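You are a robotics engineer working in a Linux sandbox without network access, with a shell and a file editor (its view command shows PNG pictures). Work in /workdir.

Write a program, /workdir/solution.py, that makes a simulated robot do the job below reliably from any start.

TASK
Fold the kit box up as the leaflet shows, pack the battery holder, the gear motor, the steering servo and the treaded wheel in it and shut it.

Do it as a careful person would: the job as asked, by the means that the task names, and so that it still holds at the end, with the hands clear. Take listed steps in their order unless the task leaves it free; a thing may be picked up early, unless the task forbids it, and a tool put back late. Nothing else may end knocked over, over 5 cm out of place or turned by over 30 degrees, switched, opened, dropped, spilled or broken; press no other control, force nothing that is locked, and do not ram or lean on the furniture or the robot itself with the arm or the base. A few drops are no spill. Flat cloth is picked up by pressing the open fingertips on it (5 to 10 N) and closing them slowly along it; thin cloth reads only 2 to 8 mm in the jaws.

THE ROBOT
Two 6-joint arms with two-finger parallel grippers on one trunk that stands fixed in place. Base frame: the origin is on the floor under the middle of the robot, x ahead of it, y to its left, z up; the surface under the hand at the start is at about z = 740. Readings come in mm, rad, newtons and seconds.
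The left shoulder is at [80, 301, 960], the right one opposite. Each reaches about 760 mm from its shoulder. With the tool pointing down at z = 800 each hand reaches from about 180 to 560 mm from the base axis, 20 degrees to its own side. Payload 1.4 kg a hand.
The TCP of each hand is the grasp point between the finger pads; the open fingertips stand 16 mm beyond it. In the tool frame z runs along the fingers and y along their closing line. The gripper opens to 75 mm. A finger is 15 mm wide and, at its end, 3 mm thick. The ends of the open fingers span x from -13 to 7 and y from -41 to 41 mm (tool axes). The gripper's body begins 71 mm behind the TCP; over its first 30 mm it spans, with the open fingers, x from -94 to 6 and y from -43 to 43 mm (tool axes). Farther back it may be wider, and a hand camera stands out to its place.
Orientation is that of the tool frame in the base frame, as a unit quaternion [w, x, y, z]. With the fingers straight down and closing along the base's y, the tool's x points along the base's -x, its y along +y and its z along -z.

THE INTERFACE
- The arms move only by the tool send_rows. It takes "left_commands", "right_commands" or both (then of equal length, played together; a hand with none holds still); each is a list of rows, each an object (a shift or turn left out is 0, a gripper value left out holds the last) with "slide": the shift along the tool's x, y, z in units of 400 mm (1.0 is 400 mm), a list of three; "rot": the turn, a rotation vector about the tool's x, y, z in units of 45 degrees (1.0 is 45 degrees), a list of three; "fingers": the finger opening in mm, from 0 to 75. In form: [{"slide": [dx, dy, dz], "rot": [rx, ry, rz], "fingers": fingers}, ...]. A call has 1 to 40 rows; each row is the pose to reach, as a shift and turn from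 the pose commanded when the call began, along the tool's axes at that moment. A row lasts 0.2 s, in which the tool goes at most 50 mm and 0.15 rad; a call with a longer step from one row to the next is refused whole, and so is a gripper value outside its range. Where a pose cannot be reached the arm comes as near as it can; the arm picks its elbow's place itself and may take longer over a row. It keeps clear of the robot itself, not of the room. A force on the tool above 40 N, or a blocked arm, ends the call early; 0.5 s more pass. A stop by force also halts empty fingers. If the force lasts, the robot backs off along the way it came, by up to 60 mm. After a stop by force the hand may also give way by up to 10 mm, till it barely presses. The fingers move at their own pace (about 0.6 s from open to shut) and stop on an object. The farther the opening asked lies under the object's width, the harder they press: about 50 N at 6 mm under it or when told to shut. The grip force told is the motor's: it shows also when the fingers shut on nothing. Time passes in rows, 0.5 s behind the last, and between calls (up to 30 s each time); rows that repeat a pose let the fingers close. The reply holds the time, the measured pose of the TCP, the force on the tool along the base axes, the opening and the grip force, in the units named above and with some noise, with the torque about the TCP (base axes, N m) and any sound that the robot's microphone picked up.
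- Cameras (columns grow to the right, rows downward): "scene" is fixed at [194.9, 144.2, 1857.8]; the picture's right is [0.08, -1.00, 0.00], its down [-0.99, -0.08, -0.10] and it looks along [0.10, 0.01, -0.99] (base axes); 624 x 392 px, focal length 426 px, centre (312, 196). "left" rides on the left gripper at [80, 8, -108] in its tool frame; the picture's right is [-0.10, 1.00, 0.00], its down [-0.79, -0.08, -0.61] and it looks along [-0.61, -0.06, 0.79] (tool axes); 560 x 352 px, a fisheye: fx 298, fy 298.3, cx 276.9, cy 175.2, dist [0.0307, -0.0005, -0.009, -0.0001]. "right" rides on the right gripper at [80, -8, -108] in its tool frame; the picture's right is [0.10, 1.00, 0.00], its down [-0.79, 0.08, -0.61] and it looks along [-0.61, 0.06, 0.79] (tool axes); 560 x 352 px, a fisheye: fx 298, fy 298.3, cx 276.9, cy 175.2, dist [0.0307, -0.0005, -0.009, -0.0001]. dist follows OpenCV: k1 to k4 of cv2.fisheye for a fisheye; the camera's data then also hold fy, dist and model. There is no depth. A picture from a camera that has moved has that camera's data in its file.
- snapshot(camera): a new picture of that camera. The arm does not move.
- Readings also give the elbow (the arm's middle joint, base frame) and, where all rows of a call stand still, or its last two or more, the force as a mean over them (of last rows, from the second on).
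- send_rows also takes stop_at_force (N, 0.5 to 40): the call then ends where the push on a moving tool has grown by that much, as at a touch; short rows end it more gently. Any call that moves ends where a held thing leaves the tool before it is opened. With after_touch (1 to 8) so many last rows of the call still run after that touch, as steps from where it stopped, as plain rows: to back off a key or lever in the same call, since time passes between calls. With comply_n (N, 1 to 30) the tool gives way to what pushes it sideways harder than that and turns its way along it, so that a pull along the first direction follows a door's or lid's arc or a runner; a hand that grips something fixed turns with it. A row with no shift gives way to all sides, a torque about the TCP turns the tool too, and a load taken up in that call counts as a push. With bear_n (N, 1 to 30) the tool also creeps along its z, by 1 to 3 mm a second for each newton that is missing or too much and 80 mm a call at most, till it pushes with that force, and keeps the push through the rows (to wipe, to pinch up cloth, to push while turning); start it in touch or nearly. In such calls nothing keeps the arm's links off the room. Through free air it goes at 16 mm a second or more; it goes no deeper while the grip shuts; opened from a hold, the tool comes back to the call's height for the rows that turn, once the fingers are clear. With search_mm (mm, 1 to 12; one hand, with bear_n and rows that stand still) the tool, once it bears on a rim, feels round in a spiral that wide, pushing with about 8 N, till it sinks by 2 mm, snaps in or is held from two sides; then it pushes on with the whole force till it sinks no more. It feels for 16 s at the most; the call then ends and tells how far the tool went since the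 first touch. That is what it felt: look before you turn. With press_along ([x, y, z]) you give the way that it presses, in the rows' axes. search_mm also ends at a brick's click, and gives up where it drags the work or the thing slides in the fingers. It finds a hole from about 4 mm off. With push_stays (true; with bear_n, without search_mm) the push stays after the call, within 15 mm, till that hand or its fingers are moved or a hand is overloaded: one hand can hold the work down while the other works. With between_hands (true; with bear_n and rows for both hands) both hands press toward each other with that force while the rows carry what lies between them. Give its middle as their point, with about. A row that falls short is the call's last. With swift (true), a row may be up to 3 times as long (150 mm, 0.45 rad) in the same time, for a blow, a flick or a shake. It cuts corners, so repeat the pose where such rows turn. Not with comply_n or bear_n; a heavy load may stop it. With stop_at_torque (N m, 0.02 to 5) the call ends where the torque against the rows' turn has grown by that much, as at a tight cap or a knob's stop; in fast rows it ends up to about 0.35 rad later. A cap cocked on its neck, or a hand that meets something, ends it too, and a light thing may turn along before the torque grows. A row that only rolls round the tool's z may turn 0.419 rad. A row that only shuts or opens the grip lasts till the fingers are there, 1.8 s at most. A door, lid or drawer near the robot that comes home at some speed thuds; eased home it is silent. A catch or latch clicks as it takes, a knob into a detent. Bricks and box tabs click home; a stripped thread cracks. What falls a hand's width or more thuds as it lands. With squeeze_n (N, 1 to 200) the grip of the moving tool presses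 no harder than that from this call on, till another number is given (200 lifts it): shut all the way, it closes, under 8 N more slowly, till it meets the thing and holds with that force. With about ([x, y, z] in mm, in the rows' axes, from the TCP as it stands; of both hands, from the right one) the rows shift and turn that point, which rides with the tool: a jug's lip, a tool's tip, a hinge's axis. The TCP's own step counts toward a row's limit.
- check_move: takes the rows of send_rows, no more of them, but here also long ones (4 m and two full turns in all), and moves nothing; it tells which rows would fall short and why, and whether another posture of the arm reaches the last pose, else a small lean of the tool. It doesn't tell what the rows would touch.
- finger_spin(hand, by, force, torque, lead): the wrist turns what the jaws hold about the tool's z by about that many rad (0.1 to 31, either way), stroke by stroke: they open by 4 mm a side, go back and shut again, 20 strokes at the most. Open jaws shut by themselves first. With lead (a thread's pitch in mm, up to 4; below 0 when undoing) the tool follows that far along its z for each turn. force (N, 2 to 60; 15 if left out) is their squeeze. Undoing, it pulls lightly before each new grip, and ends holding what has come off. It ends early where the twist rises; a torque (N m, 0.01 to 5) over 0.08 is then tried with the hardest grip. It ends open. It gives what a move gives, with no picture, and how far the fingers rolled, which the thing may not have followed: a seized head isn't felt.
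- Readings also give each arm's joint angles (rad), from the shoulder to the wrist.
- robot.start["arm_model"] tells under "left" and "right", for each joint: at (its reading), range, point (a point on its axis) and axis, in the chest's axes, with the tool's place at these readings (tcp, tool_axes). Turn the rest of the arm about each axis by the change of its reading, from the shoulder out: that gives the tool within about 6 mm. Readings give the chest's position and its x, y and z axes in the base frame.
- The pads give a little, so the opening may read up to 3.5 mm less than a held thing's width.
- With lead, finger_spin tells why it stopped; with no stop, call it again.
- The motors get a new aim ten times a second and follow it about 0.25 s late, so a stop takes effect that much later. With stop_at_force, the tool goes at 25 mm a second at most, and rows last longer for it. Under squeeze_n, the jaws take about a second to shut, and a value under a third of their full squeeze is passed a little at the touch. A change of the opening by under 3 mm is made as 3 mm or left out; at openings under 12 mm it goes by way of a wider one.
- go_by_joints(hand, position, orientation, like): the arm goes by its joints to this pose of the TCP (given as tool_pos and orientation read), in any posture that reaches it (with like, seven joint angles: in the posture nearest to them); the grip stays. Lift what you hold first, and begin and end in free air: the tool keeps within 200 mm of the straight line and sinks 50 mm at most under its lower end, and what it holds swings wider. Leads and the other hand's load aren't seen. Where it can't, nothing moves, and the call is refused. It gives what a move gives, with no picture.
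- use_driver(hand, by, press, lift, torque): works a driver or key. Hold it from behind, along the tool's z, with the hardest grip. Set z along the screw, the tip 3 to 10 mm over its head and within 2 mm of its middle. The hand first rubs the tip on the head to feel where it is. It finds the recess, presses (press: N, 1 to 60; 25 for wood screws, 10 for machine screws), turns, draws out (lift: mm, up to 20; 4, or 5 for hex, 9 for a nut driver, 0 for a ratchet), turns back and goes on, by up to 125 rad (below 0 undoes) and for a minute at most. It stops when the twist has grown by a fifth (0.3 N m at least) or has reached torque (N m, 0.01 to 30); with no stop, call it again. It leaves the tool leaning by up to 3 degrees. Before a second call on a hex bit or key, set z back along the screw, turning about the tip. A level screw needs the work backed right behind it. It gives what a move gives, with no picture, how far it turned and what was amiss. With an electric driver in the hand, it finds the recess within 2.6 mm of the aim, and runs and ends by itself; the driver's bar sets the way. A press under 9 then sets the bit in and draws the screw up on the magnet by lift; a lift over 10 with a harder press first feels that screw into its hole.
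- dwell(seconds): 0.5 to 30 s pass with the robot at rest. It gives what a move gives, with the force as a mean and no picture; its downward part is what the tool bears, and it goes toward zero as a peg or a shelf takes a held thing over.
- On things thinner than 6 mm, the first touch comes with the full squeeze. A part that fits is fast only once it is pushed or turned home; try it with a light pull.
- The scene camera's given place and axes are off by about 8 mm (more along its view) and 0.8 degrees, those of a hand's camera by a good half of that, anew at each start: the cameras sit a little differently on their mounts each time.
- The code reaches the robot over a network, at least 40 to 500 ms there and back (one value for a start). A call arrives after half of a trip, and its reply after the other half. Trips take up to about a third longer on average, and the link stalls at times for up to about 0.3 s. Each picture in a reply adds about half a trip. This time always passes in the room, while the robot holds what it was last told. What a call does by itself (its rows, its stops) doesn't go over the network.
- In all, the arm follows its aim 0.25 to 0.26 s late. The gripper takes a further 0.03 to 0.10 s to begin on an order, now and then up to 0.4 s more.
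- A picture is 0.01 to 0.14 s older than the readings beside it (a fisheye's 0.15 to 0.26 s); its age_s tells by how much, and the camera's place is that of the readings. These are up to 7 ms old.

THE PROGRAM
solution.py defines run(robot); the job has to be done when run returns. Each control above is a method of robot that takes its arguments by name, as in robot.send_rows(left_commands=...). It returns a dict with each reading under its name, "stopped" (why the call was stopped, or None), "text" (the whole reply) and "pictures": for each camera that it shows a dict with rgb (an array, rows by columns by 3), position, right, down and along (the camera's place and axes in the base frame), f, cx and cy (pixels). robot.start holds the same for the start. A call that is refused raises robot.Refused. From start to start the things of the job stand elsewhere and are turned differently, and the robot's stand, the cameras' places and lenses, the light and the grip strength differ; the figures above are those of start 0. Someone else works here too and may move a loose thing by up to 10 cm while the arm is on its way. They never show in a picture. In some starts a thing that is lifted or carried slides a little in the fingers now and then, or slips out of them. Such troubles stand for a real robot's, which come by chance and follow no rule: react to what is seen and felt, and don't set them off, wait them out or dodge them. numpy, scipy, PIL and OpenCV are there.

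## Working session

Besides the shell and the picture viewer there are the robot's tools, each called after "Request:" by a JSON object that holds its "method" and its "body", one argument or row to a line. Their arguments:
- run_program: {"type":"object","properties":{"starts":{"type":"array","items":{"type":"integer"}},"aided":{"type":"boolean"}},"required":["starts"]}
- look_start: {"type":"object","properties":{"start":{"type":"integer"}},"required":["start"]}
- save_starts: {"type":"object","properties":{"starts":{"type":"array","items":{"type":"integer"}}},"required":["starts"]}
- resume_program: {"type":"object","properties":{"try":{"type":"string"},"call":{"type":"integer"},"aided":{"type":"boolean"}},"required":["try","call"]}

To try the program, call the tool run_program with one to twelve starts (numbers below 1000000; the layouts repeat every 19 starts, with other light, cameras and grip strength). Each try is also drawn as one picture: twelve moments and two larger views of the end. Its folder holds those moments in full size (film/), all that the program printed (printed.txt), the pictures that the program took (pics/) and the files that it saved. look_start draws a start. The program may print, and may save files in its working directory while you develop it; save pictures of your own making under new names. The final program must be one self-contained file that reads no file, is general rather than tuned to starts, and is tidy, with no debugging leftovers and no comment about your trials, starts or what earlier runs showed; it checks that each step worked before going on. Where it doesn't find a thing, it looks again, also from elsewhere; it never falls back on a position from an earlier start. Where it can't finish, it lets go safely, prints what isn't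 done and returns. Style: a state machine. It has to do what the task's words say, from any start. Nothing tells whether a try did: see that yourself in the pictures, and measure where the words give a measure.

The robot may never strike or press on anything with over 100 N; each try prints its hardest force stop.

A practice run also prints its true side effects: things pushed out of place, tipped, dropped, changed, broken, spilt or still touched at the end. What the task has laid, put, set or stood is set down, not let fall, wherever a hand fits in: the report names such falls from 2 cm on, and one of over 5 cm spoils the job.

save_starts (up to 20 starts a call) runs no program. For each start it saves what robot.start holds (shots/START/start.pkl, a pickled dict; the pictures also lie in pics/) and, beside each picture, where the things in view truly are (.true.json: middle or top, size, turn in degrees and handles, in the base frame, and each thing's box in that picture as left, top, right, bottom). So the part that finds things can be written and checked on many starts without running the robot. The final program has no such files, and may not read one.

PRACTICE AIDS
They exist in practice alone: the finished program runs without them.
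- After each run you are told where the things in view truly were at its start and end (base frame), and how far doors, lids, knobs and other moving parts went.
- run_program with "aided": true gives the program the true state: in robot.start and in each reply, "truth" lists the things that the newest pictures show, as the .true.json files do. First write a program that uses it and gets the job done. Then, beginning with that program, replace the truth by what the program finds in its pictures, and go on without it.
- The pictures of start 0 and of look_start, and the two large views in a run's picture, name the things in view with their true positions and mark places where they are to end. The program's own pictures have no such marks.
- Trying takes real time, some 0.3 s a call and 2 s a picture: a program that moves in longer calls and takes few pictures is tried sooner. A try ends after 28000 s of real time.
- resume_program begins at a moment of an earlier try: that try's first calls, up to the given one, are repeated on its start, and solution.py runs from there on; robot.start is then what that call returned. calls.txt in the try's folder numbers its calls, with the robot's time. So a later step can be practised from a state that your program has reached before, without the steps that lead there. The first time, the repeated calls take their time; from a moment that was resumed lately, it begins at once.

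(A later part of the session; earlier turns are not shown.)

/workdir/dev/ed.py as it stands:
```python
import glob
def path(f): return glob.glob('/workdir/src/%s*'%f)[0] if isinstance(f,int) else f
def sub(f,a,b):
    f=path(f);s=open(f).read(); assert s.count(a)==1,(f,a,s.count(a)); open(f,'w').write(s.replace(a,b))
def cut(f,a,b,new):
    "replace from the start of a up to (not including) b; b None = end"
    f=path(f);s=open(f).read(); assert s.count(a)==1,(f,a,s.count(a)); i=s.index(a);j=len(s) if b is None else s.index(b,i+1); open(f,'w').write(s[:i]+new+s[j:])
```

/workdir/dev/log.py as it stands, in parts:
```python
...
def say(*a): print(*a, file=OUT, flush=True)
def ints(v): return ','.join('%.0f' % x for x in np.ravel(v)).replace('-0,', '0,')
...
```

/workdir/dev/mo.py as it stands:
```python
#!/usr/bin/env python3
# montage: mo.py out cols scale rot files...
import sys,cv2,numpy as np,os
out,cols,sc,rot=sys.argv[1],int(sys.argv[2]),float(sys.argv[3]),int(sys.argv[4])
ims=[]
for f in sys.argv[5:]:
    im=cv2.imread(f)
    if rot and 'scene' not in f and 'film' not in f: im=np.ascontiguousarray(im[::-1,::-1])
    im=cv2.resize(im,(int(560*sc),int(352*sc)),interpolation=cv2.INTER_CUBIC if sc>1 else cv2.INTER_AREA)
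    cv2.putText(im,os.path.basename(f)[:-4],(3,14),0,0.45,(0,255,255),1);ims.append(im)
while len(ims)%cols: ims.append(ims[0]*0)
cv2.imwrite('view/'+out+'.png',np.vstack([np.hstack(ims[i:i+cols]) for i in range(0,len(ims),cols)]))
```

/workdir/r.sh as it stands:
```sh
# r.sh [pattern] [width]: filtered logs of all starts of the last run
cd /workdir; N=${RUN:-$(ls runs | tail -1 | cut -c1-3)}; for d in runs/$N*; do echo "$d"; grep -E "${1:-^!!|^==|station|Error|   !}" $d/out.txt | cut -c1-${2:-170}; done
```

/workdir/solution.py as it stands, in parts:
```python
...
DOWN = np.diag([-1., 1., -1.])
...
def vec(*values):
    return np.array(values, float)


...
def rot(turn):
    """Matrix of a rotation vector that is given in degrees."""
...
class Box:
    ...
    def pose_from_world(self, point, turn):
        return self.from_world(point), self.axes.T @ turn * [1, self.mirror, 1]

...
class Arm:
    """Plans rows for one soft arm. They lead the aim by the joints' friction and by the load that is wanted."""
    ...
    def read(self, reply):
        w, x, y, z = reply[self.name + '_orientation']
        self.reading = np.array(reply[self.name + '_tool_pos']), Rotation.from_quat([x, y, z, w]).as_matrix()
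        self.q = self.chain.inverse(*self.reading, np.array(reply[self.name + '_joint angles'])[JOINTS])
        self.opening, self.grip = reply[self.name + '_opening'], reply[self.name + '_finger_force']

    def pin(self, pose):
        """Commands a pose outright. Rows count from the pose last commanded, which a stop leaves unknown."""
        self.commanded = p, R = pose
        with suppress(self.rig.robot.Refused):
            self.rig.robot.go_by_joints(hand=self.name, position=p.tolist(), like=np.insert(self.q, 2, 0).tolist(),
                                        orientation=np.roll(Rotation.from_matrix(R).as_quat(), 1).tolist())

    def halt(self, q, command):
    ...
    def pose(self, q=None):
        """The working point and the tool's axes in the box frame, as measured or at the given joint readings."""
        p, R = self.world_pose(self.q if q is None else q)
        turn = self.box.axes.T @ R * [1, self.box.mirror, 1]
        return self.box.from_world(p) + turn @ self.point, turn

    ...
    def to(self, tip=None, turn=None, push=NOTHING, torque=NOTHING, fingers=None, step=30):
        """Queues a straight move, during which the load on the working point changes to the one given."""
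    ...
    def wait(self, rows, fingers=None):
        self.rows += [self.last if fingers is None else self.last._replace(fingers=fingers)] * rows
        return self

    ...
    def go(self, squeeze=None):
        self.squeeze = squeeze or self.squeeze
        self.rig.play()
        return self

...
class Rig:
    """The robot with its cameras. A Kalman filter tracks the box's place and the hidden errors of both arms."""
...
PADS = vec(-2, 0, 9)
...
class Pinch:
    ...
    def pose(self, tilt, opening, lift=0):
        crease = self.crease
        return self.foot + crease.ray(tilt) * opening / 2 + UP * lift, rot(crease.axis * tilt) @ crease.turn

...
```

```bash
cd /workdir && cat dev/log.py dev/e2.py b.sh; sed -n '22,30p' runs/096_start37/calls.txt | cut -c1-200
```

```text
# ======== DEV ONLY
import pickle, sys, traceback, base64, zlib, io
np.set_printoptions(suppress=True, precision=1, linewidth=170)
OUT = open('out.txt', 'w'); TRUE = {}; SHOWN = {}; DEV = dict(n=0, look=0)
def say(*a): print(*a, file=OUT, flush=True)
def ints(v): return ','.join('%.0f' % x for x in np.ravel(v)).replace('-0,', '0,')
TN = {'left side': 'side-', 'right side': 'side+', 'left front ear': 'front ear-', 'right front ear': 'front ear+', 'left back ear': 'back ear-', 'right back ear': 'back ear+', 'front wall': 'front', 'wall top': 'top', 'inner wall': 'inner', 'back wall': 'back', 'lid': 'lid', 'lid flap': 'flap', 'left lid wing': 'wing-', 'right lid wing': 'wing+'}
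def short(n): return n.replace('front ear', 'fe').replace('back ear', 'be').replace('side', 's').replace('wing', 'w')
def note_truth(r):
    T = r.get('truth', [])
    for t in T:
        if t['name'] == 'kit box': TRUE['box'] = np.array([*t['centre'], t['yaw'], t['tilt']])
    for t in T:
        if 'now' in t:
            n = TN[t['name'][8:]]
            if abs(TRUE.get('box', [0] * 4)[3]) > 90: n = n.translate(str.maketrans('+-', '-+'))
            TRUE[n] = np.array([t['now']])
        elif not t['name'].startswith('kit'): TRUE[t['name'].split()[1]] = np.array([*t['centre'], t['yaw'], t['tilt']])
def changes():
    o = []
    for k, v in TRUE.items():
        if np.abs(v - SHOWN.get(k, 0)).max() > 1.6: SHOWN[k] = v; o.append(short(k) + '=' + ints(v))
    return ' '.join(sorted(o))
def caller():
    f = sys._getframe(2)
    while f.f_code.co_name in ('go', 'play', '__init__', 'look', 'dlook', 'dplay', 'settle', 'arrive'): f = f.f_back
    return f.f_code.co_name
class Proxy:
    def __init__(s, r): s.r = r; s.start = r.start; s.Refused = r.Refused; note_truth(r.start)
    def __getattr__(s, n):
        def f(**k):
            try: r = getattr(s.r, n)(**k)
            except s.Refused as e: say('   ! refused', n, str(e)[:200]); raise
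            DEV['n'] += 1; note_truth(r); DEV['reply'] = r
            if n == 'go_by_joints': say('#%d pin' % DEV['n'], k['hand'][0])
            if n != 'snapshot':
                extra = [l for l in r['text'].split('\n') if l and not l.startswith(('left_', 'right_', 'chest', 'time', 'stops so')) and 'allow a turn' not in l]
                if extra or r.get('stopped'): say('   !', n, re.sub(r'\(the readings.*|; the commanded.*', '', str(extra))[:200])
            return r
        return f
_play, _look = Rig.play, Rig.learn
def dplay(rig, **k):
    arms = [a for a in rig.arms if a.rows]
    try: return _play(rig, **k)
    finally:
        c = changes()
        for a in arms:
            tip, R = a.pose(); t0, R0 = a.pose(a.sent.aim); p, Q = a.chain.forward(a.q)[:2]
            J = a.chain.jacobian(a.q, p + Q @ a.point)[:3].T / STIFFNESS[:, None]
            F = rig.box.axes.T @ np.linalg.lstsq(J / FRICTION_LAG[:, None], (a.sent.command - a.q - a.sent.lag * a.friction - a.sag) / FRICTION_LAG, rcond=None)[0]
            say('%s%d' % ('*' if c else '#', DEV['n']), a.name[0], caller(), ints(t0), 'e' + ints(tip - t0), 'r' + ints(unrot(R @ R0.T)), 'F' + ints(-rig.box.axes.T @ DEV['reply'][a.name + '_ft_force']), 'o%.0f' % a.opening + ('/%.0f' % DEV['reply'][a.name + '_finger_force']).replace('/0', '').replace('/-0', ''), c); c = ''
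def overlay(view, fit, tag):
    im = view.rgb[..., ::-1].copy(); im[view.hidden > 0, 0] = 110; view.p, view.R = fit.p, fit.R
    for u in view.project(folded(fit.angles, RIM + UP * 1.5)): cv2.circle(im, tuple(np.clip(u * 8, -1e4, 1e4).astype(int).tolist()), 4, (0, 255, 0), -1, shift=3)
    if view.k is not None: im = np.ascontiguousarray(im[::-1, ::-1])
    cv2.imwrite('look%03d%s.png' % (DEV['n'], tag), im)
def dlook(rig, view, *g, **k):
    arm = view.arm; t0, R0 = arm.pose(view.q); DEV['look'] += 1; rig.seen = None; big = [n for n, d in rig.box.doubt.items() if d > 4]
    if 'DRY' not in globals() and caller() != 'take_stock':
        f = io.BytesIO(); rgb = view.rgb; view.rgb = None; [view.__dict__.pop(n, 0) for n in ('card', 'solid')]
        Pk(f).dump((rig, view, g, cv2.imencode('.png', rgb)[1].tobytes(), dict(TRUE), caller())); view.rgb = rgb; open('L%03d.pkl' % DEV['n'], 'wb').write(zlib.compress(f.getvalue(), 1))
    try: return _look(rig, view, *g, **k)
    finally:
        if rig.seen:
            view, fit = rig.seen; rig.seen = None; overlay(view, fit, arm.name[0] + (str(DEV['look']) if caller() == 'take_stock' else '')); t, R = arm.pose(view.q); b = rig.box
            say('L%d' % DEV['n'], arm.name[0], caller(), '%d/%.2f/%.0f' % (fit.agreeing, fit.share, fit.cost), 'd' + ints(t - t0), 'r' + ints(unrot(R @ R0.T)), 'boxerr' + ints(np.r_[b.origin[:2], b.yaw] - TRUE['box'][[0, 1, 3]]) if 'box' in TRUE else 'box' + ints([*b.origin[:2], b.yaw]),
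                *['%s %.0f~%.0f(%s)' % (short(n), fit.angles[n], d, ints(TRUE.get(n, []))) for n, d in fit.doubt.items() if n in big or abs(fit.angles[n] - TRUE.get(n, fit.angles[n])) > 4])
Rig.play, Rig.learn = dplay, dlook
class Pk(pickle.Pickler):
    def persistent_id(s, o):
        if isinstance(o, Proxy): return 'robot'
        if (isinstance(o, type) or type(o) is type(say)) and globals().get(o.__name__) is o and o is not Rotation: return o.__name__
class Upk(pickle.Unpickler):
    def persistent_load(s, i): return DEV['robot'] if i == 'robot' else globals()[i]
def checkpoint(obj, tag):
    if isinstance(obj, Rehearsal): return
    obj = DEV.get('job', obj)
    f = io.BytesIO(); Pk(f).dump((obj, DEV['n'], dict(SHOWN), dict(TRUE))); open('cp_%03d.txt' % DEV['n'], 'w').write(base64.b64encode(zlib.compress(f.getvalue())).decode()); say('== CP', DEV['n'], tag, 'sag', *[ints(np.degrees(a.sag) * 10) for a in obj.rig.arms])
def run(robot):
    DEV['robot'] = robot = Proxy(robot); obj = None
    if RESUME:
        obj, DEV['n'], s, t = Upk(io.BytesIO(zlib.decompress(base64.b64decode(RESUME)))).load(); SHOWN.update(s); TRUE.update({**t, **TRUE})
    else: changes()
    try: main(robot, obj)
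    except Exception: say('\n'.join(l for l in traceback.format_exc().split('\n') if '^^' not in l and 'File' not in l)[-500:])
def snap(tag, *cams):
    if 'DRY' in globals(): return
    for c in cams or ('scene',):
        r = DEV['robot'].snapshot(camera=c); im = r['pictures'][c]['rgb'][..., ::-1]
        cv2.imwrite('s%s_%s.png' % (tag, c[0]), im if c == 'scene' else im[::-1, ::-1])
    say('   ', tag, changes())
def main(robot, job):
    state = getattr(job, FIRST) if job else None
    DEV['job'] = job = job or Job(robot); state = state or job.survey; n = 0
    while state:
        try:
            if state == job.work: checkpoint(job, job.steps[0].work.__name__)
            if state == job.work and job.steps[0].work.__name__ == UNTIL: return say('== UNTIL')
            state = state()
        except (Trouble, robot.Refused) as trouble:
            say('!! TROUBLE', job.steps[0].work.__name__, trouble, [f.name for f in traceback.extract_tb(trouble.__traceback__)][2:6], changes())
            job.troubles.append(str(trouble)); state = job.recover; n += 1
            if n >= STOP: snap('t', 'scene', 'left', 'right'); return
    say('== END', len(job.steps), 'left', *[short(k) + '=' + ints(v) for k, v in TRUE.items() if k in ('lid', 'flap', 'back')])
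FIRST, STOP = 'work', 4
# b.sh [run cp]: dev build
cd /workdir; cat src/*.py dev/log.py dev/e2.py > solution.py
if [ -n "$1" ]; then echo "RESUME = '$(cat runs/$1*/cp_$(printf %03d $2).txt)'" >> solution.py; else echo "RESUME = None" >> solution.py; fi
echo "UNTIL = '$UNTIL'; STOP = ${STOP:-STOP}; FIRST = '${FIRST:-work}'" >> solution.py
22 43.5 s snapshot
23 44.9 s send_rows
24 45.8 s go_by_joints
25 46.8 s send_rows
26 47.7 s go_by_joints
27 47.8 s snapshot
28 50.1 s send_rows
29 51.0 s go_by_joints
30 51.1 s snapshot
```

```bash
cd /workdir && python3 - <<'E'
exec(open('/workdir/dev/ed.py').read())
sub(40,'''        with suppress(self.rig.robot.Refused):
            self.rig.robot.go_by_joints(hand=self.name, position=p.tolist(), like=np.insert(self.q, 2, 0).tolist(),
                                        orientation=np.roll(Rotation.from_matrix(R).as_quat(), 1).tolist())
''','''        robot = self.rig.robot
        with suppress(robot.Refused):
            self.read(robot.go_by_joints(hand=self.name, position=p.tolist(), like=np.insert(self.q, 2, 0).tolist(),
                                         orientation=np.roll(Rotation.from_matrix(R).as_quat(), 1).tolist()))
''')
sub('dev/log.py','''            if n == 'go_by_joints': say('#%d pin' % DEV['n'], k['hand'][0])
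''','')
sub('dev/log.py','''Rig.play, Rig.learn = dplay, dlook
''','''_pin = Arm.pin
def dpin(a, pose):
    q = a.q; _pin(a, pose); c = a.sent.command
    say('#%d pin' % DEV['n'], a.name[0], 'e' + ints(a.tip - a.pose(a.sent.aim)[0]), 'cmd-q', ints(np.degrees(c - q) * 10), '>', ints(np.degrees(c - a.q) * 10), 'cmd-aim', ints(np.degrees(c - a.sent.aim) * 10), 'elbow', ints(np.degrees([a.q[2], DEV['reply'][a.name + '_joint angles'][3]])))
Rig.play, Rig.learn, Arm.pin = dplay, dlook, dpin
''')
E
UNTIL=fold_sides sh b.sh; grep -n "UNTIL =" solution.py; sed -n '/^class Job/,$p' src/70_run.py; sed -n '1,/^class Job/p' src/70_run.py
```

```text
2079:UNTIL = 'fold_sides'; STOP = STOP; FIRST = 'work'
class Job:
    """The state machine. Each state does its part and returns the next; any trouble leads to recover."""

    def __init__(self, robot):
        self.rig, self.steps, self.troubles = Rig(robot), list(STEPS), []

    def survey(self):
        box, unsure = self.rig.box, self.steps[0].creases if self.troubles else ()
        box.expect({name: box.angles[name] for name in unsure}, 12)
        guesses = [{name: angle} for name in unsure for angle in (10, 35, 60, 88)]
        survey(self.rig, [0, 0, 15, -15][len(self.troubles) % 4], guesses)
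        return self.position

    def position(self):
        if self.steps[0].station and self.rig.box.angles['back'] < 8:
            bring_to_station(self.rig, self.steps)
        return self.work

    def work(self):
        self.steps[0].work(self.rig)
        self.steps, self.troubles = self.steps[1:], []
        return self.position if self.steps else self.finish

    def recover(self):
        let_go(self.rig)
        return self.survey if len(self.troubles) <= MOST_TROUBLES else self.finish

    def finish(self):
        for arm in self.rig.arms:
            with suppress(Trouble):
                park(arm)
        if self.steps:
            print('Not done: %s. Last trouble: %s.' % (', '.join(step.title for step in self.steps), self.troubles[-1]))
        else:
            print('The box is folded, packed and shut.')


def run(robot):
    job = Job(robot)
    state = job.survey
    while state:
        try:
            state = state()
        except (Trouble, robot.Refused) as trouble:
            print('Trouble while %s: %s.' % (job.steps[0].title, trouble))
            job.troubles.append(str(trouble))
            state = job.recover


# ---------------------------------------------------------------- the steps of the job

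def fold_sides(rig):
    park(rig.rear)
    for name, at, out, tilt in ('side-', (-86.5, -50), -X, 36), ('side+', (86.5, -20), X, 40):
        crease_in_stages(rig, rig.fore, Crease(rig.box, name, at, out, 47.5, 90), 83, 6, tilt)


def fold_ears(rig, names, held_at, press, first):
    box = rig.box
    for name in names:
        if box.angles[name] < 70:
            if not rig.rear.last.load.any():
                hold_down(rig.rear, held_at, LEANING, press)
            turn_ear(rig, rig.fore, name, first)
    lift_off(rig.rear)
    inspect(rig, PANELS[names[0]][1][1] / 3 - 20, *({name: 15} for name in names))
    rig.check(all(box.angles[name] > 70 for name in names), 'an ear does not stay in')


def fold_front_ears(rig):
    crease_in_stages(rig, rig.fore, Crease(rig.box, 'inner', (-25, -136.6), -Y, 44, 0), 15, 2)
    fold_ears(rig, FRONT_EARS, (0, 150), 25, 12)


def fold_front(rig):
    box = rig.box

    def held_at(y, *works):
        hold_down(rig.rear, (0, y), LEANING, 23, -4 * Y)
        for work in works:
            work(rig, rig.fore)
        lift_off(rig.rear)

    park(rig.fore)
    if box.angles['front'] < 22:
        held_at(25, lift_front)
    if box.angles['top'] + box.angles['inner'] < 48:
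        held_at(235, crease_top)
    if box.angles['front'] < 80 or 'click' not in rig.heard:
        rig.heard = ''
        held_at(30, roll_front, seat_tabs)
    inspect(rig, -45, {'front': 50, 'top': 50, 'inner': 55})
    rig.check(box.angles['front'] > 80, 'the front wall does not stay up')


def fold_back_ears(rig):
    fold_ears(rig, BACK_EARS, (0, 265), 22, 20)


def fold_wings(rig):
    park(rig.fore)
    crease_in_stages(rig, rig.rear, Crease(rig.box, 'flap', (20, 282.5), Y, 38.7, 0), 47, 3, 38, (110, 110))
    for name, at, out in ('wing+', (82.5, 220), X), ('wing-', (-82.5, 220), -X):
        crease_in_stages(rig, rig.rear, Crease(rig.box, name, at, out, 38.7, -90), 88, 5, 38, (178, 178))


def fold_back(rig):
    if rig.box.angles['back'] < 10:
        lift_lid(rig, rig.rear)
    else:
        hold_floor(rig.fore)
    raise_back(rig, rig.rear)
    lift_off(rig.fore)
    inspect(rig, -10, {'back': 15})
    rig.check(rig.box.angles['back'] > 28, 'the back wall does not stay up')


def pack(rig):
    look_inside(rig)
    for kind in KINDS:
        pack_part(rig, kind)


def is_shut(box):
    return box.angles['back'] + box.angles['lid'] > 174


def shut(rig):
    if not is_shut(rig.box):
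        lower_lid(rig)
        tuck_flap(rig)
        press_lid(rig)
    inspect(rig, -130, {'back': 84, 'lid': 67, 'flap': 55}, {'back': 60, 'lid': 50, 'flap': 55})
    rig.check(is_shut(rig.box), 'the lid does not stay shut')


# Places of the box (x, y, yaw) that suit the two arms best, for work on its front half and on its lid.
FOR_FRONT, FOR_LID = (386, -170, 3), (392, -90, 3)
Step = namedtuple('Step', 'title work station creases')
STEPS = [Step('folding the sides up', fold_sides, FOR_FRONT, SIDES),
         Step('folding the front ears in', fold_front_ears, FOR_FRONT, FRONT_EARS),
         Step('rolling the front wall over the ears', fold_front, FOR_FRONT, ('front', 'top', 'inner')),
         Step('folding the back ears in', fold_back_ears, FOR_FRONT, BACK_EARS),
         Step('creasing the wings and the flap', fold_wings, FOR_LID, (*WINGS, 'flap')),
         Step('folding the back wall up', fold_back, FOR_LID, ('back', 'lid', 'flap')),
         Step('packing the parts', pack, None, ()),
         Step('shutting the lid', shut, FOR_LID, ('back', 'lid'))]
MOST_TROUBLES = 6      # in one step


def set_back(arm):
    """Sets a carried part down where it was taken from, or else where it is."""
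    try:
        tip, turn = arm.carrying
        arm.travel(tip + 20 * UP, turn).to(tip, step=6).wait(1).go()
    except Trouble:
        arm.rows = []
        arm.to(vec(*arm.aim[:2], 14), step=8).wait(1).go()


def let_go(rig):
    """Takes the load off both hands, sets down what they carry, opens them and lifts them clear."""
    def rise(arm):
        arm.carrying, arm.point = None, FINGERTIPS
        arm.wait(2, fingers=min(OPEN, arm.opening + 16)).go(FULL_SQUEEZE)
        for height in range(int(arm.aim[2]) + 20, 110, 20):
            arm.to(vec(*arm.aim[:2], height)).go()

    for arm in rig.fore, rig.rear:
        for move in [lambda arm: arm.to().go()] + [set_back] * bool(arm.carrying and arm.opening > 10) + [rise]:
            arm.rows, arm.other.rows = [], []
            with suppress(Trouble):
                move(arm)
        arm.rows = []


class Job:
```

Request:
{"method": "run_program", "body": {
  "starts": [37],
  "aided": true
}}

```text
start 37: the program ran to its end; ended at 232 s after 127 calls; force stops 0; side effects: none; picture: runs/097_start37/film.png
truly, at the start (base frame, mm): kit box middle [513.0, 57.0, 741.0], turned 15.0 degrees; battery holder middle [694.0, -358.0, 749.0], turned 42.0 degrees; kit box inside top [513.0, 58.0, 743.0], turned 15.0 degrees; gear motor middle [471.0, 306.0, 752.0], turned 48.0 degrees; steering servo middle [614.0, 319.0, 749.0], turned 90.0 degrees; treaded wheel middle [297.0, -175.0, 749.0], turned 145.0 degrees; kit box left front ear middle [435.0, -76.0, 741.0], turned to -0.0 degrees (shut 90.0, open 0.0); kit box left side middle [406.0, 28.0, 741.0], turned to -0.0 degrees (shut 90.0, open 0.0); kit box front wall middle [541.0, -45.0, 741.0], turned to -0.0 degrees (shut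 90.0, open 0.0); kit box wall top middle [548.0, -72.0, 741.0], turned to 0.0 degrees (shut 90.0, open 0.0); kit box inner wall middle [555.0, -98.0, 741.0], turned to 0.0 degrees (shut 90.0, open 0.0); kit box left back ear middle [379.0, 129.0, 741.0], turned to 0.0 degrees (shut 90.0, open 0.0); kit box lid flap middle [434.0, 348.0, 741.0], turned to 0.0 degrees (shut 90.0, open 0.0); kit box left lid wing middle [362.0, 232.0, 741.0], turned to 0.0 degrees (shut 90.0, open 0.0); kit box back wall middle [486.0, 159.0, 741.0], turned to -0.0 degrees (shut 90.0, open 0.0); kit box lid middle [459.0, 256.0, 741.0], turned to 0.0 degrees (shut 90.0, open 0.0)
truly, at the end (base frame, mm): kit box middle [513.0, 57.0, 741.0], turned 15.0 degrees; battery holder middle [689.0, -353.0, 749.0], turned 35.0 degrees; kit box inside top [513.0, 58.0, 743.0], turned 15.0 degrees; gear motor middle [471.0, 306.0, 752.0], turned 48.0 degrees; steering servo middle [614.0, 319.0, 749.0], turned 90.0 degrees; treaded wheel middle [297.0, -175.0, 749.0], turned 145.0 degrees; kit box left lid wing middle [362.0, 232.0, 741.0], turned to 0.0 degrees (shut 90.0, open 0.0); kit box inner wall middle [555.0, -98.0, 741.0], turned to 0.0 degrees (shut 90.0, open 0.0); kit box lid flap middle [434.0, 348.0, 741.0], turned to 0.0 degrees (shut 90.0, open 0.0); kit box lid middle [459.0, 256.0, 741.0], turned to 0.0 degrees (shut 90.0, open 0.0); kit box wall top middle [548.0, -72.0, 741.0], turned to 0.0 degrees (shut 90.0, open 0.0); kit box left back ear middle [379.0, 129.0, 741.0], turned to 0.0 degrees (shut 90.0, open 0.0); kit box right front ear middle [648.0, -18.0, 741.0], turned to 0.0 degrees (shut 90.0, open 0.0); kit box front wall middle [541.0, -45.0, 741.0], turned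 to -0.0 degrees (shut 90.0, open 0.0); kit box back wall middle [486.0, 159.0, 741.0], turned to -0.0 degrees (shut 90.0, open 0.0); kit box left front ear middle [435.0, -76.0, 741.0], turned to -0.0 degrees (shut 90.0, open 0.0)
truly, parts that move: kit box left front ear turns from 90 (shut) to 0 (open) degrees: -0 at the start, -0 to -0 on the way, -0 at the end; kit box left side turns from 90 (shut) to 0 (open) degrees: -0 at the start, -0 to -0 on the way, -0 at the end; kit box front wall turns from 90 (shut) to 0 (open) degrees: -0 at the start, -0 to -0 on the way, -0 at the end; kit box wall top turns from 90 (shut) to 0 (open) degrees: 0 at the start, 0 to 0 on the way, 0 at the end; kit box inner wall turns from 90 (shut) to 0 (open) degrees: 0 at the start, 0 to 0 on the way, 0 at the end; kit box left back ear turns from 90 (shut) to 0 (open) degrees: 0 at the start, 0 to 0 on the way, 0 at the end; kit box lid flap turns from 90 (shut) to 0 (open) degrees: 0 at the start, 0 to 0 on the way, 0 at the end; kit box left lid wing turns from 90 (shut) to 0 (open) degrees: 0 at the start, 0 to 0 on the way, 0 at the end
```

```bash
cd /workdir && sh r.sh "pin|^!!|part |==|pick_up|still_there" 170 | head -60
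```

```text
runs/097_start37
#19 r still_there 33,-455,87 e2,0,3 r-1,0,-0 F4,-2,0 o75 
   part battery holder 697,-349 moved 9,0,0 4 92 right (180, 40)
#21 r still_there 39,-461,85 e2,-1,4 r0,-1,-0 F2,0,-1 o75 
   part battery holder 697,-349 moved 1,-1,0 1 91 right (180, 45)
#23 r pick_up 72,-447,40 e5,-3,9 r-1,-1,-0 F5,-3,-1 o56 
#24 pin r e-3,1,-6 cmd-q 2,18,-10,14,3,0 > 1,9,-17,5,1,2 cmd-aim 1,9,-7,3,3,2 elbow 26,26
*25 r pick_up 72,-447,40 e5,-2,10 r-1,-1,0 F3,-3,-2 o56 holder=692,-356,749,39,0
#26 pin r e2,0,4 cmd-q 0,12,1,3,-5,2 > 0,-2,21,-15,-5,2 cmd-aim 1,9,-10,4,-5,2 elbow 22,23
   part battery holder 707,-346 moved 9,3,0 -2 82 right (180, 45)
#28 r still_there 50,-452,87 e-2,1,-8 r1,1,0 F-6,3,-0 o75 
#29 pin r e-2,0,-8 cmd-q 2,-13,9,-6,5,5 > 2,-13,9,-5,5,3 cmd-aim 1,-2,1,2,2,2 elbow 49,48
   part battery holder 683,-346 moved -24,0,0 -3 91 right (165, 40)
#31 r still_there 29,-452,87 e1,0,0 r0,0,0 F3,-2,0 o75 
   part battery holder 697,-345 moved 14,1,0 1 87 right (180, 40)
#33 r still_there 40,-456,85 e0,0,2 r0,0,-0 F1,0,-2 o75 
   part battery holder 694,-347 moved -3,-2,0 2 94 right (180, 45)
#35 r pick_up 69,-443,40 e-2,1,-6 r0,0,0 F6,-3,-1 o56 
#36 r pick_up 69,-443,40 e-1,0,-3 r0,0,-0 F1,-1,0 o56 
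!! TROUBLE fold_sides the battery holder is not where it was ['bring_to_station', 'lay_aside', 'move_part', 'pick_up'] 
#62 r still_there 30,-449,87 e3,0,5 r0,-1,-0 F4,-3,0 o75 
   part battery holder 695,-345 moved 12,0,0 5 89 right (180, 40)
*64 r pick_up 72,-441,40 e5,-2,10 r-1,-2,0 F3,0,-2 o56 holder=690,-353,749,36,0
#65 pin r e0,0,4 cmd-q 1,24,-23,21,-4,-2 > 1,26,-37,18,-4,-2 cmd-aim 2,6,-4,3,-3,-3 elbow 19,17
!! TROUBLE fold_sides the battery holder is not where it was ['bring_to_station', 'lay_aside', 'move_part', 'pick_up'] 
#88 r still_there 31,-452,87 e2,-3,4 r0,-1,-0 F-1,1,-1 o75 
   part battery holder 693,-341 moved 11,4,0 -4 91 right (180, 40)
#90 r pick_up 72,-438,40 e-1,1,-0 r0,0,0 F6,-3,-1 o56 
#91 pin r e2,-1,4 cmd-q 2,12,-18,8,7,4 > 2,9,-4,4,4,3 cmd-aim 2,7,-7,2,4,1 elbow 31,31
#92 r pick_up 72,-438,40 e-4,2,-7 r0,1,-0 F-3,1,-0 o56 
#93 pin r e-5,2,-8 cmd-q 1,0,9,-7,3,2 > 1,4,0,-3,2,2 cmd-aim 2,8,4,3,4,2 elbow 32,32
#94 r pick_up 72,-438,40 e2,-1,7 r0,-1,0 F3,-2,-0 o56 
#95 pin r e3,-1,7 cmd-q 1,-3,8,-7,-3,1 > 1,-3,10,-8,-3,1 cmd-aim 1,-3,-5,1,-3,-0 elbow 30,30
#96 r still_there 72,-438,40 e-3,1,-10 r0,1,0 F-5,2,1 o56 
!! TROUBLE fold_sides the battery holder is not where it was ['bring_to_station', 'lay_aside', 'move_part', 'pick_up'] 
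#121 r still_there 31,-440,87 e0,-1,5 r0,-1,-0 F3,-2,1 o75 
   part battery holder 692,-341 moved 9,-1,0 8 84 right (180, 40)
#123 r pick_up 71,-436,40 e1,-1,4 r0,0,-0 F7,-4,-0 o56 
!! TROUBLE fold_sides the battery holder is not where it was ['bring_to_station', 'lay_aside', 'move_part', 'pick_up'] 
```

```bash
cd /workdir && ls runs/097_start37/pics/*right.png | xargs -n1 basename | tr '\n' ' ' | sed 's/_right.png//g'; P=runs/097_start37/pics; python3 dev/mo.py b 3 .8 1 $(ls $P/*right.png | sed -n '7,8p;12p') $(ls $P/*right.png | tail -3)
```

```text
000 014 017 019 022 025 027 033 036 039 041 044 066 068 071 073 076 079 097 099 102 104 107 115 135 137 139 141 145 147 150 
```

View /workdir/view/b.png

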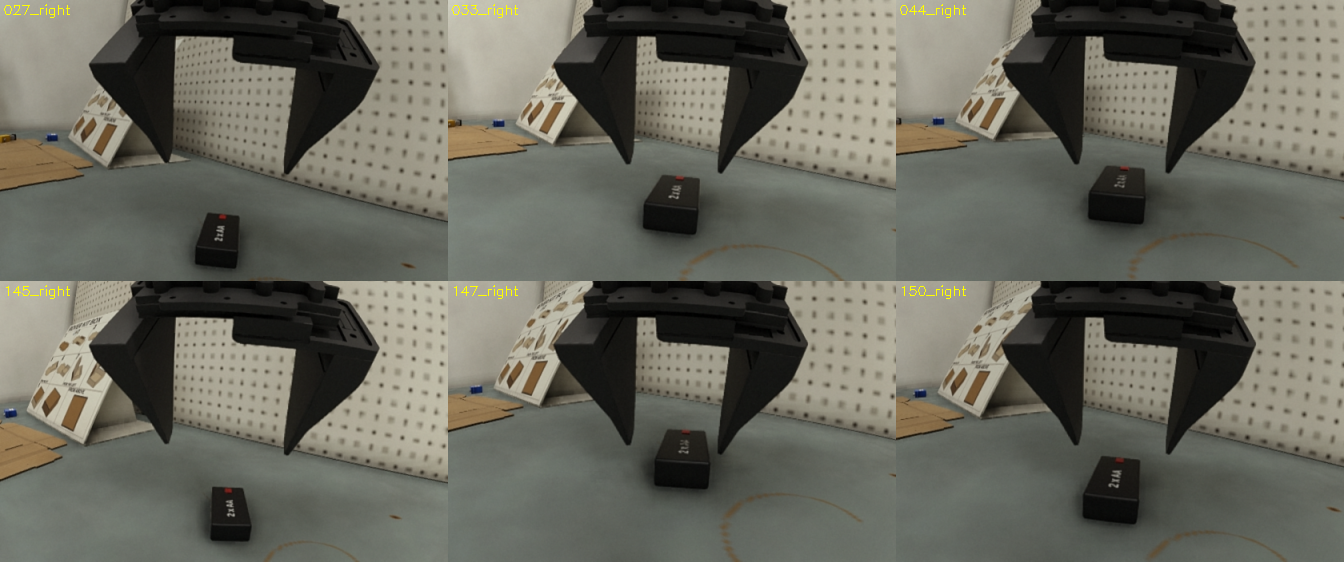

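```bash
cd /workdir && cat src/*.py dev/log.py > solution.py && cat >> solution.py <<'E'
RESUME=None
def main(robot, job):
    rig=Rig(robot); a=rig.arms[1]; b=rig.box
    b.origin=vec(400,500,740)
    def pose(r,z,tilt): return b.pose_from_world(vec(80+r,-330,740+z), rot(Y*-tilt)@DOWN)
    def watch(tag):
        o=[]
        for i in range(14):
            r=robot.dwell(seconds=.5) if i else DEV['reply']; a.read(r); o.append('%.0f'%(a.tip-a.aim)[2])
        say('W',tag,'elbow %.0f'%np.degrees(a.q[2]),*o,'t',r['time'])
    a.point=PADS
    a.to(*pose(300,230,10)).go()
    for r,step in (500,30),(560,30),(590,30),(610,30),(560,30),(610,8),(560,8),(610,4),(590,4):
        a.to(*pose(r,90+(610-r),45),step=step).wait(1).go(); watch((r,step))
E
```

```text
(no output)
```

Request:
{"method": "run_program", "body": {
  "starts": [37],
  "aided": true
}}

```text
start 37: the program ran to its end; ended at 156 s after 127 calls; force stops 0; side effects: none; picture: runs/098_start37/film.png
truly, at the start (base frame, mm): kit box middle [513.0, 57.0, 741.0], turned 15.0 degrees; battery holder middle [694.0, -358.0, 749.0], turned 42.0 degrees; kit box inside top [513.0, 58.0, 743.0], turned 15.0 degrees; gear motor middle [471.0, 306.0, 752.0], turned 48.0 degrees; steering servo middle [614.0, 319.0, 749.0], turned 90.0 degrees; treaded wheel middle [297.0, -175.0, 749.0], turned 145.0 degrees; kit box left front ear middle [435.0, -76.0, 741.0], turned to -0.0 degrees (shut 90.0, open 0.0); kit box left side middle [406.0, 28.0, 741.0], turned to -0.0 degrees (shut 90.0, open 0.0); kit box front wall middle [541.0, -45.0, 741.0], turned to -0.0 degrees (shut 90.0, open 0.0); kit box wall top middle [548.0, -72.0, 741.0], turned to 0.0 degrees (shut 90.0, open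 0.0); kit box inner wall middle [555.0, -98.0, 741.0], turned to 0.0 degrees (shut 90.0, open 0.0); kit box left back ear middle [379.0, 129.0, 741.0], turned to 0.0 degrees (shut 90.0, open 0.0); kit box lid flap middle [434.0, 348.0, 741.0], turned to 0.0 degrees (shut 90.0, open 0.0); kit box left lid wing middle [362.0, 232.0, 741.0], turned to 0.0 degrees (shut 90.0, open 0.0); kit box back wall middle [486.0, 159.0, 741.0], turned to -0.0 degrees (shut 90.0, open 0.0); kit box lid middle [459.0, 256.0, 741.0], turned to 0.0 degrees (shut 90.0, open 0.0)
truly, at the end (base frame, mm): kit box middle [513.0, 57.0, 741.0], turned 15.0 degrees; battery holder middle [694.0, -358.0, 749.0], turned 42.0 degrees; kit box inside top [513.0, 58.0, 743.0], turned 15.0 degrees; gear motor middle [471.0, 306.0, 752.0], turned 48.0 degrees; steering servo middle [614.0, 319.0, 749.0], turned 90.0 degrees; treaded wheel middle [297.0, -175.0, 749.0], turned 145.0 degrees; kit box inner wall middle [555.0, -98.0, 741.0], turned to 0.0 degrees (shut 90.0, open 0.0); kit box wall top middle [548.0, -72.0, 741.0], turned to 0.0 degrees (shut 90.0, open 0.0); kit box front wall middle [541.0, -45.0, 741.0], turned to -0.0 degrees (shut 90.0, open 0.0); kit box right front ear middle [648.0, -18.0, 741.0], turned to 0.0 degrees (shut 90.0, open 0.0); kit box lid flap middle [434.0, 348.0, 741.0], turned to 0.0 degrees (shut 90.0, open 0.0); kit box left front ear middle [435.0, -76.0, 741.0], turned to -0.0 degrees (shut 90.0, open 0.0); kit box left lid wing middle [362.0, 232.0, 741.0], turned to 0.0 degrees (shut 90.0, open 0.0); kit box lid middle [459.0, 256.0, 741.0], turned to 0.0 degrees (shut 90.0, open 0.0); kit box right side middle [620.0, 86.0, 741.0], turned to 0.0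 degrees (shut 90.0, open 0.0); kit box right lid wing middle [555.0, 285.0, 741.0], turned to 0.0 degrees (shut 90.0, open 0.0)
truly, parts that move: kit box left front ear turns from 90 (shut) to 0 (open) degrees: -0 at the start, -0 to -0 on the way, -0 at the end; kit box left side turns from 90 (shut) to 0 (open) degrees: -0 at the start, -0 to -0 on the way, -0 at the end; kit box front wall turns from 90 (shut) to 0 (open) degrees: -0 at the start, -0 to -0 on the way, -0 at the end; kit box wall top turns from 90 (shut) to 0 (open) degrees: 0 at the start, 0 to 0 on the way, 0 at the end; kit box inner wall turns from 90 (shut) to 0 (open) degrees: 0 at the start, 0 to 0 on the way, 0 at the end; kit box left back ear turns from 90 (shut) to 0 (open) degrees: 0 at the start, 0 to 0 on the way, 0 at the end; kit box lid flap turns from 90 (shut) to 0 (open) degrees: 0 at the start, 0 to 0 on the way, 0 at the end; kit box left lid wing turns from 90 (shut) to 0 (open) degrees: 0 at the start, 0 to 0 on the way, 0 at the end
```

```bash
cd /workdir && sh r.sh "^W|Error|!" 170 | head -30
```

```text
runs/098_start37
W (500, 30) elbow 92 -2 -1 -1 -1 -1 -1 -1 -0 -0 -0 -0 -0 -0 -0 t 20.3
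W (560, 30) elbow 80 0 1 1 1 1 1 1 1 1 1 1 1 1 1 t 36.5
W (590, 30) elbow 71 0 0 0 0 0 0 0 0 0 0 0 0 0 0 t 52.6
W (610, 30) elbow 63 1 2 2 2 2 2 2 2 2 2 2 2 2 2 t 68.4
W (560, 30) elbow 80 -3 -3 -3 -3 -3 -3 -3 -3 -3 -3 -3 -3 -3 -3 t 84.6
W (610, 8) elbow 62 2 2 2 2 2 2 2 2 2 2 2 2 2 2 t 102.0
W (560, 8) elbow 81 -5 -5 -5 -5 -5 -5 -5 -5 -5 -5 -5 -5 -5 -5 t 119.4
W (610, 4) elbow 63 1 1 1 1 1 1 2 2 2 2 2 2 2 2 t 138.7
W (590, 4) elbow 71 -5 -5 -5 -5 -5 -5 -5 -5 -5 -5 -5 -5 -5 -5 t 155.9
```

```bash
cd /workdir && sed -i 's/for r,step in (500,30).*/for r,step in (500,30),(640,30),(680,30),(640,30),(680,4),(640,4),(665,30),(640,30):/; s/90+(610-r)/60+(680-r)/; s/range(14)/range(9)/' solution.py
```

```text
(no output)
```

Request:
{"method": "run_program", "body": {
  "starts": [37],
  "aided": true
}}

```text
start 37: the program ran to its end; ended at 26 s after 19 calls; force stops 0; side effects: none; picture: runs/099_start37/film.png
truly, at the start (base frame, mm): kit box middle [513.0, 57.0, 741.0], turned 15.0 degrees; battery holder middle [694.0, -358.0, 749.0], turned 42.0 degrees; kit box inside top [513.0, 58.0, 743.0], turned 15.0 degrees; gear motor middle [471.0, 306.0, 752.0], turned 48.0 degrees; steering servo middle [614.0, 319.0, 749.0], turned 90.0 degrees; treaded wheel middle [297.0, -175.0, 749.0], turned 145.0 degrees; kit box left front ear middle [435.0, -76.0, 741.0], turned to -0.0 degrees (shut 90.0, open 0.0); kit box left side middle [406.0, 28.0, 741.0], turned to -0.0 degrees (shut 90.0, open 0.0); kit box front wall middle [541.0, -45.0, 741.0], turned to -0.0 degrees (shut 90.0, open 0.0); kit box wall top middle [548.0, -72.0, 741.0], turned to 0.0 degrees (shut 90.0, open 0.0); kit box inner wall middle [555.0, -98.0, 741.0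], turned to 0.0 degrees (shut 90.0, open 0.0); kit box left back ear middle [379.0, 129.0, 741.0], turned to 0.0 degrees (shut 90.0, open 0.0); kit box lid flap middle [434.0, 348.0, 741.0], turned to 0.0 degrees (shut 90.0, open 0.0); kit box left lid wing middle [362.0, 232.0, 741.0], turned to 0.0 degrees (shut 90.0, open 0.0); kit box back wall middle [486.0, 159.0, 741.0], turned to -0.0 degrees (shut 90.0, open 0.0); kit box lid middle [459.0, 256.0, 741.0], turned to 0.0 degrees (shut 90.0, open 0.0)
truly, at the end (base frame, mm): kit box middle [513.0, 57.0, 741.0], turned 15.0 degrees; battery holder middle [694.0, -358.0, 749.0], turned 42.0 degrees; kit box inside top [513.0, 58.0, 743.0], turned 15.0 degrees; gear motor middle [471.0, 306.0, 752.0], turned 48.0 degrees; steering servo middle [614.0, 319.0, 749.0], turned 90.0 degrees; treaded wheel middle [297.0, -175.0, 749.0], turned 145.0 degrees; kit box inner wall middle [555.0, -98.0, 741.0], turned to 0.0 degrees (shut 90.0, open 0.0); kit box wall top middle [548.0, -72.0, 741.0], turned to 0.0 degrees (shut 90.0, open 0.0); kit box right front ear middle [648.0, -18.0, 741.0], turned to 0.0 degrees (shut 90.0, open 0.0); kit box lid flap middle [434.0, 348.0, 741.0], turned to 0.0 degrees (shut 90.0, open 0.0); kit box front wall middle [541.0, -45.0, 741.0], turned to -0.0 degrees (shut 90.0, open 0.0); kit box left lid wing middle [362.0, 232.0, 741.0], turned to 0.0 degrees (shut 90.0, open 0.0); kit box left front ear middle [435.0, -76.0, 741.0], turned to -0.0 degrees (shut 90.0, open 0.0); kit box lid middle [459.0, 256.0, 741.0], turned to 0.0 degrees (shut 90.0, open 0.0); kit box right side middle [620.0, 86.0, 741.0], turned to 0.0 degrees (shut 90.0, open 0.0); kit box right lid wing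 middle [555.0, 285.0, 741.0], turned to 0.0 degrees (shut 90.0, open 0.0)
truly, parts that move: kit box left front ear turns from 90 (shut) to 0 (open) degrees: -0 at the start, -0 to -0 on the way, -0 at the end; kit box left side turns from 90 (shut) to 0 (open) degrees: -0 at the start, -0 to -0 on the way, -0 at the end; kit box front wall turns from 90 (shut) to 0 (open) degrees: -0 at the start, -0 to -0 on the way, -0 at the end; kit box wall top turns from 90 (shut) to 0 (open) degrees: 0 at the start, 0 to 0 on the way, 0 at the end; kit box inner wall turns from 90 (shut) to 0 (open) degrees: 0 at the start, 0 to 0 on the way, 0 at the end; kit box left back ear turns from 90 (shut) to 0 (open) degrees: 0 at the start, 0 to 0 on the way, 0 at the end; kit box lid flap turns from 90 (shut) to 0 (open) degrees: 0 at the start, 0 to 0 on the way, 0 at the end; kit box left lid wing turns from 90 (shut) to 0 (open) degrees: 0 at the start, 0 to 0 on the way, 0 at the end
```

```bash
cd /workdir && sh r.sh "^W|Error|!" 170 | head -30
```

```text
runs/099_start37
W (500, 30) elbow 85 -1 -1 -1 -1 -1 -1 -1 -1 -1 t 14.4
W (640, 30) elbow 42 -3 -1 -1 -0 -0 -0 -0 -0 -0 t 25.7
```

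```bash
cd /workdir && sed -i 's/for r,step in (500,30).*/for r,step in (500,30),(610,30),(655,30),(610,30),(655,4),(610,4),(648,30),(610,30):/; s/60+(680-r)/60+(660-r)/' solution.py
```

```text
(no output)
```

Request:
{"method": "run_program", "body": {
  "starts": [37],
  "aided": true
}}

```text
start 37: the program ran to its end; ended at 94 s after 73 calls; force stops 0; side effects: none; picture: runs/100_start37/film.png
truly, at the start (base frame, mm): kit box middle [513.0, 57.0, 741.0], turned 15.0 degrees; battery holder middle [694.0, -358.0, 749.0], turned 42.0 degrees; kit box inside top [513.0, 58.0, 743.0], turned 15.0 degrees; gear motor middle [471.0, 306.0, 752.0], turned 48.0 degrees; steering servo middle [614.0, 319.0, 749.0], turned 90.0 degrees; treaded wheel middle [297.0, -175.0, 749.0], turned 145.0 degrees; kit box left front ear middle [435.0, -76.0, 741.0], turned to -0.0 degrees (shut 90.0, open 0.0); kit box left side middle [406.0, 28.0, 741.0], turned to -0.0 degrees (shut 90.0, open 0.0); kit box front wall middle [541.0, -45.0, 741.0], turned to -0.0 degrees (shut 90.0, open 0.0); kit box wall top middle [548.0, -72.0, 741.0], turned to 0.0 degrees (shut 90.0, open 0.0); kit box inner wall middle [555.0, -98.0, 741.0], turned to 0.0 degrees (shut 90.0, open 0.0); kit box left back ear middle [379.0, 129.0, 741.0], turned to 0.0 degrees (shut 90.0, open 0.0); kit box lid flap middle [434.0, 348.0, 741.0], turned to 0.0 degrees (shut 90.0, open 0.0); kit box left lid wing middle [362.0, 232.0, 741.0], turned to 0.0 degrees (shut 90.0, open 0.0); kit box back wall middle [486.0, 159.0, 741.0], turned to -0.0 degrees (shut 90.0, open 0.0); kit box lid middle [459.0, 256.0, 741.0], turned to 0.0 degrees (shut 90.0, open 0.0)
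truly, at the end (base frame, mm): kit box middle [513.0, 57.0, 741.0], turned 15.0 degrees; battery holder middle [694.0, -358.0, 749.0], turned 42.0 degrees; kit box inside top [513.0, 58.0, 743.0], turned 15.0 degrees; gear motor middle [471.0, 306.0, 752.0], turned 48.0 degrees; steering servo middle [614.0, 319.0, 749.0], turned 90.0 degrees; treaded wheel middle [297.0, -175.0, 749.0], turned 145.0 degrees; kit box inner wall middle [555.0, -98.0, 741.0], turned to 0.0 degrees (shut 90.0, open 0.0); kit box wall top middle [548.0, -72.0, 741.0], turned to 0.0 degrees (shut 90.0, open 0.0); kit box right front ear middle [648.0, -18.0, 741.0], turned to 0.0 degrees (shut 90.0, open 0.0); kit box lid flap middle [434.0, 348.0, 741.0], turned to 0.0 degrees (shut 90.0, open 0.0); kit box front wall middle [541.0, -45.0, 741.0], turned to -0.0 degrees (shut 90.0, open 0.0); kit box left lid wing middle [362.0, 232.0, 741.0], turned to 0.0 degrees (shut 90.0, open 0.0); kit box left front ear middle [435.0, -76.0, 741.0], turned to -0.0 degrees (shut 90.0, open 0.0); kit box lid middle [459.0, 256.0, 741.0], turned to 0.0 degrees (shut 90.0, open 0.0); kit box right side middle [620.0, 86.0, 741.0], turned to 0.0 degrees (shut 90.0, open 0.0); kit box right lid wing middle [555.0, 285.0, 741.0], turned to 0.0 degrees (shut 90.0, open 0.0)
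truly, parts that move: kit box left front ear turns from 90 (shut) to 0 (open) degrees: -0 at the start, -0 to -0 on the way, -0 at the end; kit box left side turns from 90 (shut) to 0 (open) degrees: -0 at the start, -0 to -0 on the way, -0 at the end; kit box front wall turns from 90 (shut) to 0 (open) degrees: -0 at the start, -0 to -0 on the way, -0 at the end; kit box wall top turns from 90 (shut) to 0 (open) degrees: 0 at the start, 0 to 0 on the way, 0 at the end; kit box inner wall turns from 90 (shut) to 0 (open) degrees: 0 at the start, 0 to 0 on the way, 0 at the end; kit box left back ear turns from 90 (shut) to 0 (open) degrees: 0 at the start, 0 to 0 on the way, 0 at the end; kit box lid flap turns from 90 (shut) to 0 (open) degrees: 0 at the start, 0 to 0 on the way, 0 at the end; kit box left lid wing turns from 90 (shut) to 0 (open) degrees: 0 at the start, 0 to 0 on the way, 0 at the end
```

```bash
cd /workdir && sh r.sh "^W|Error|!|NoWay" 170 | head -30
```

```text
runs/100_start37
W (500, 30) elbow 89 0 0 0 0 0 0 0 -0 -0 t 14.4
W (610, 30) elbow 61 3 3 3 3 3 3 3 3 3 t 25.5
W (655, 30) elbow 30 4 -0 -0 -0 -0 -0 0 0 0 t 36.2
W (610, 30) elbow 60 -3 -5 -5 -5 -5 -5 -5 -5 -5 t 46.7
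W (655, 4) elbow 32 1 1 1 1 1 1 1 1 1 t 59.9
W (610, 4) elbow 61 -5 -5 -5 -5 -5 -5 -5 -5 -5 t 73.0
W (648, 30) elbow 38 -6 1 1 1 1 1 1 1 1 t 83.4
W (610, 30) elbow 61 4 3 2 2 2 2 2 2 2 t 93.7
```

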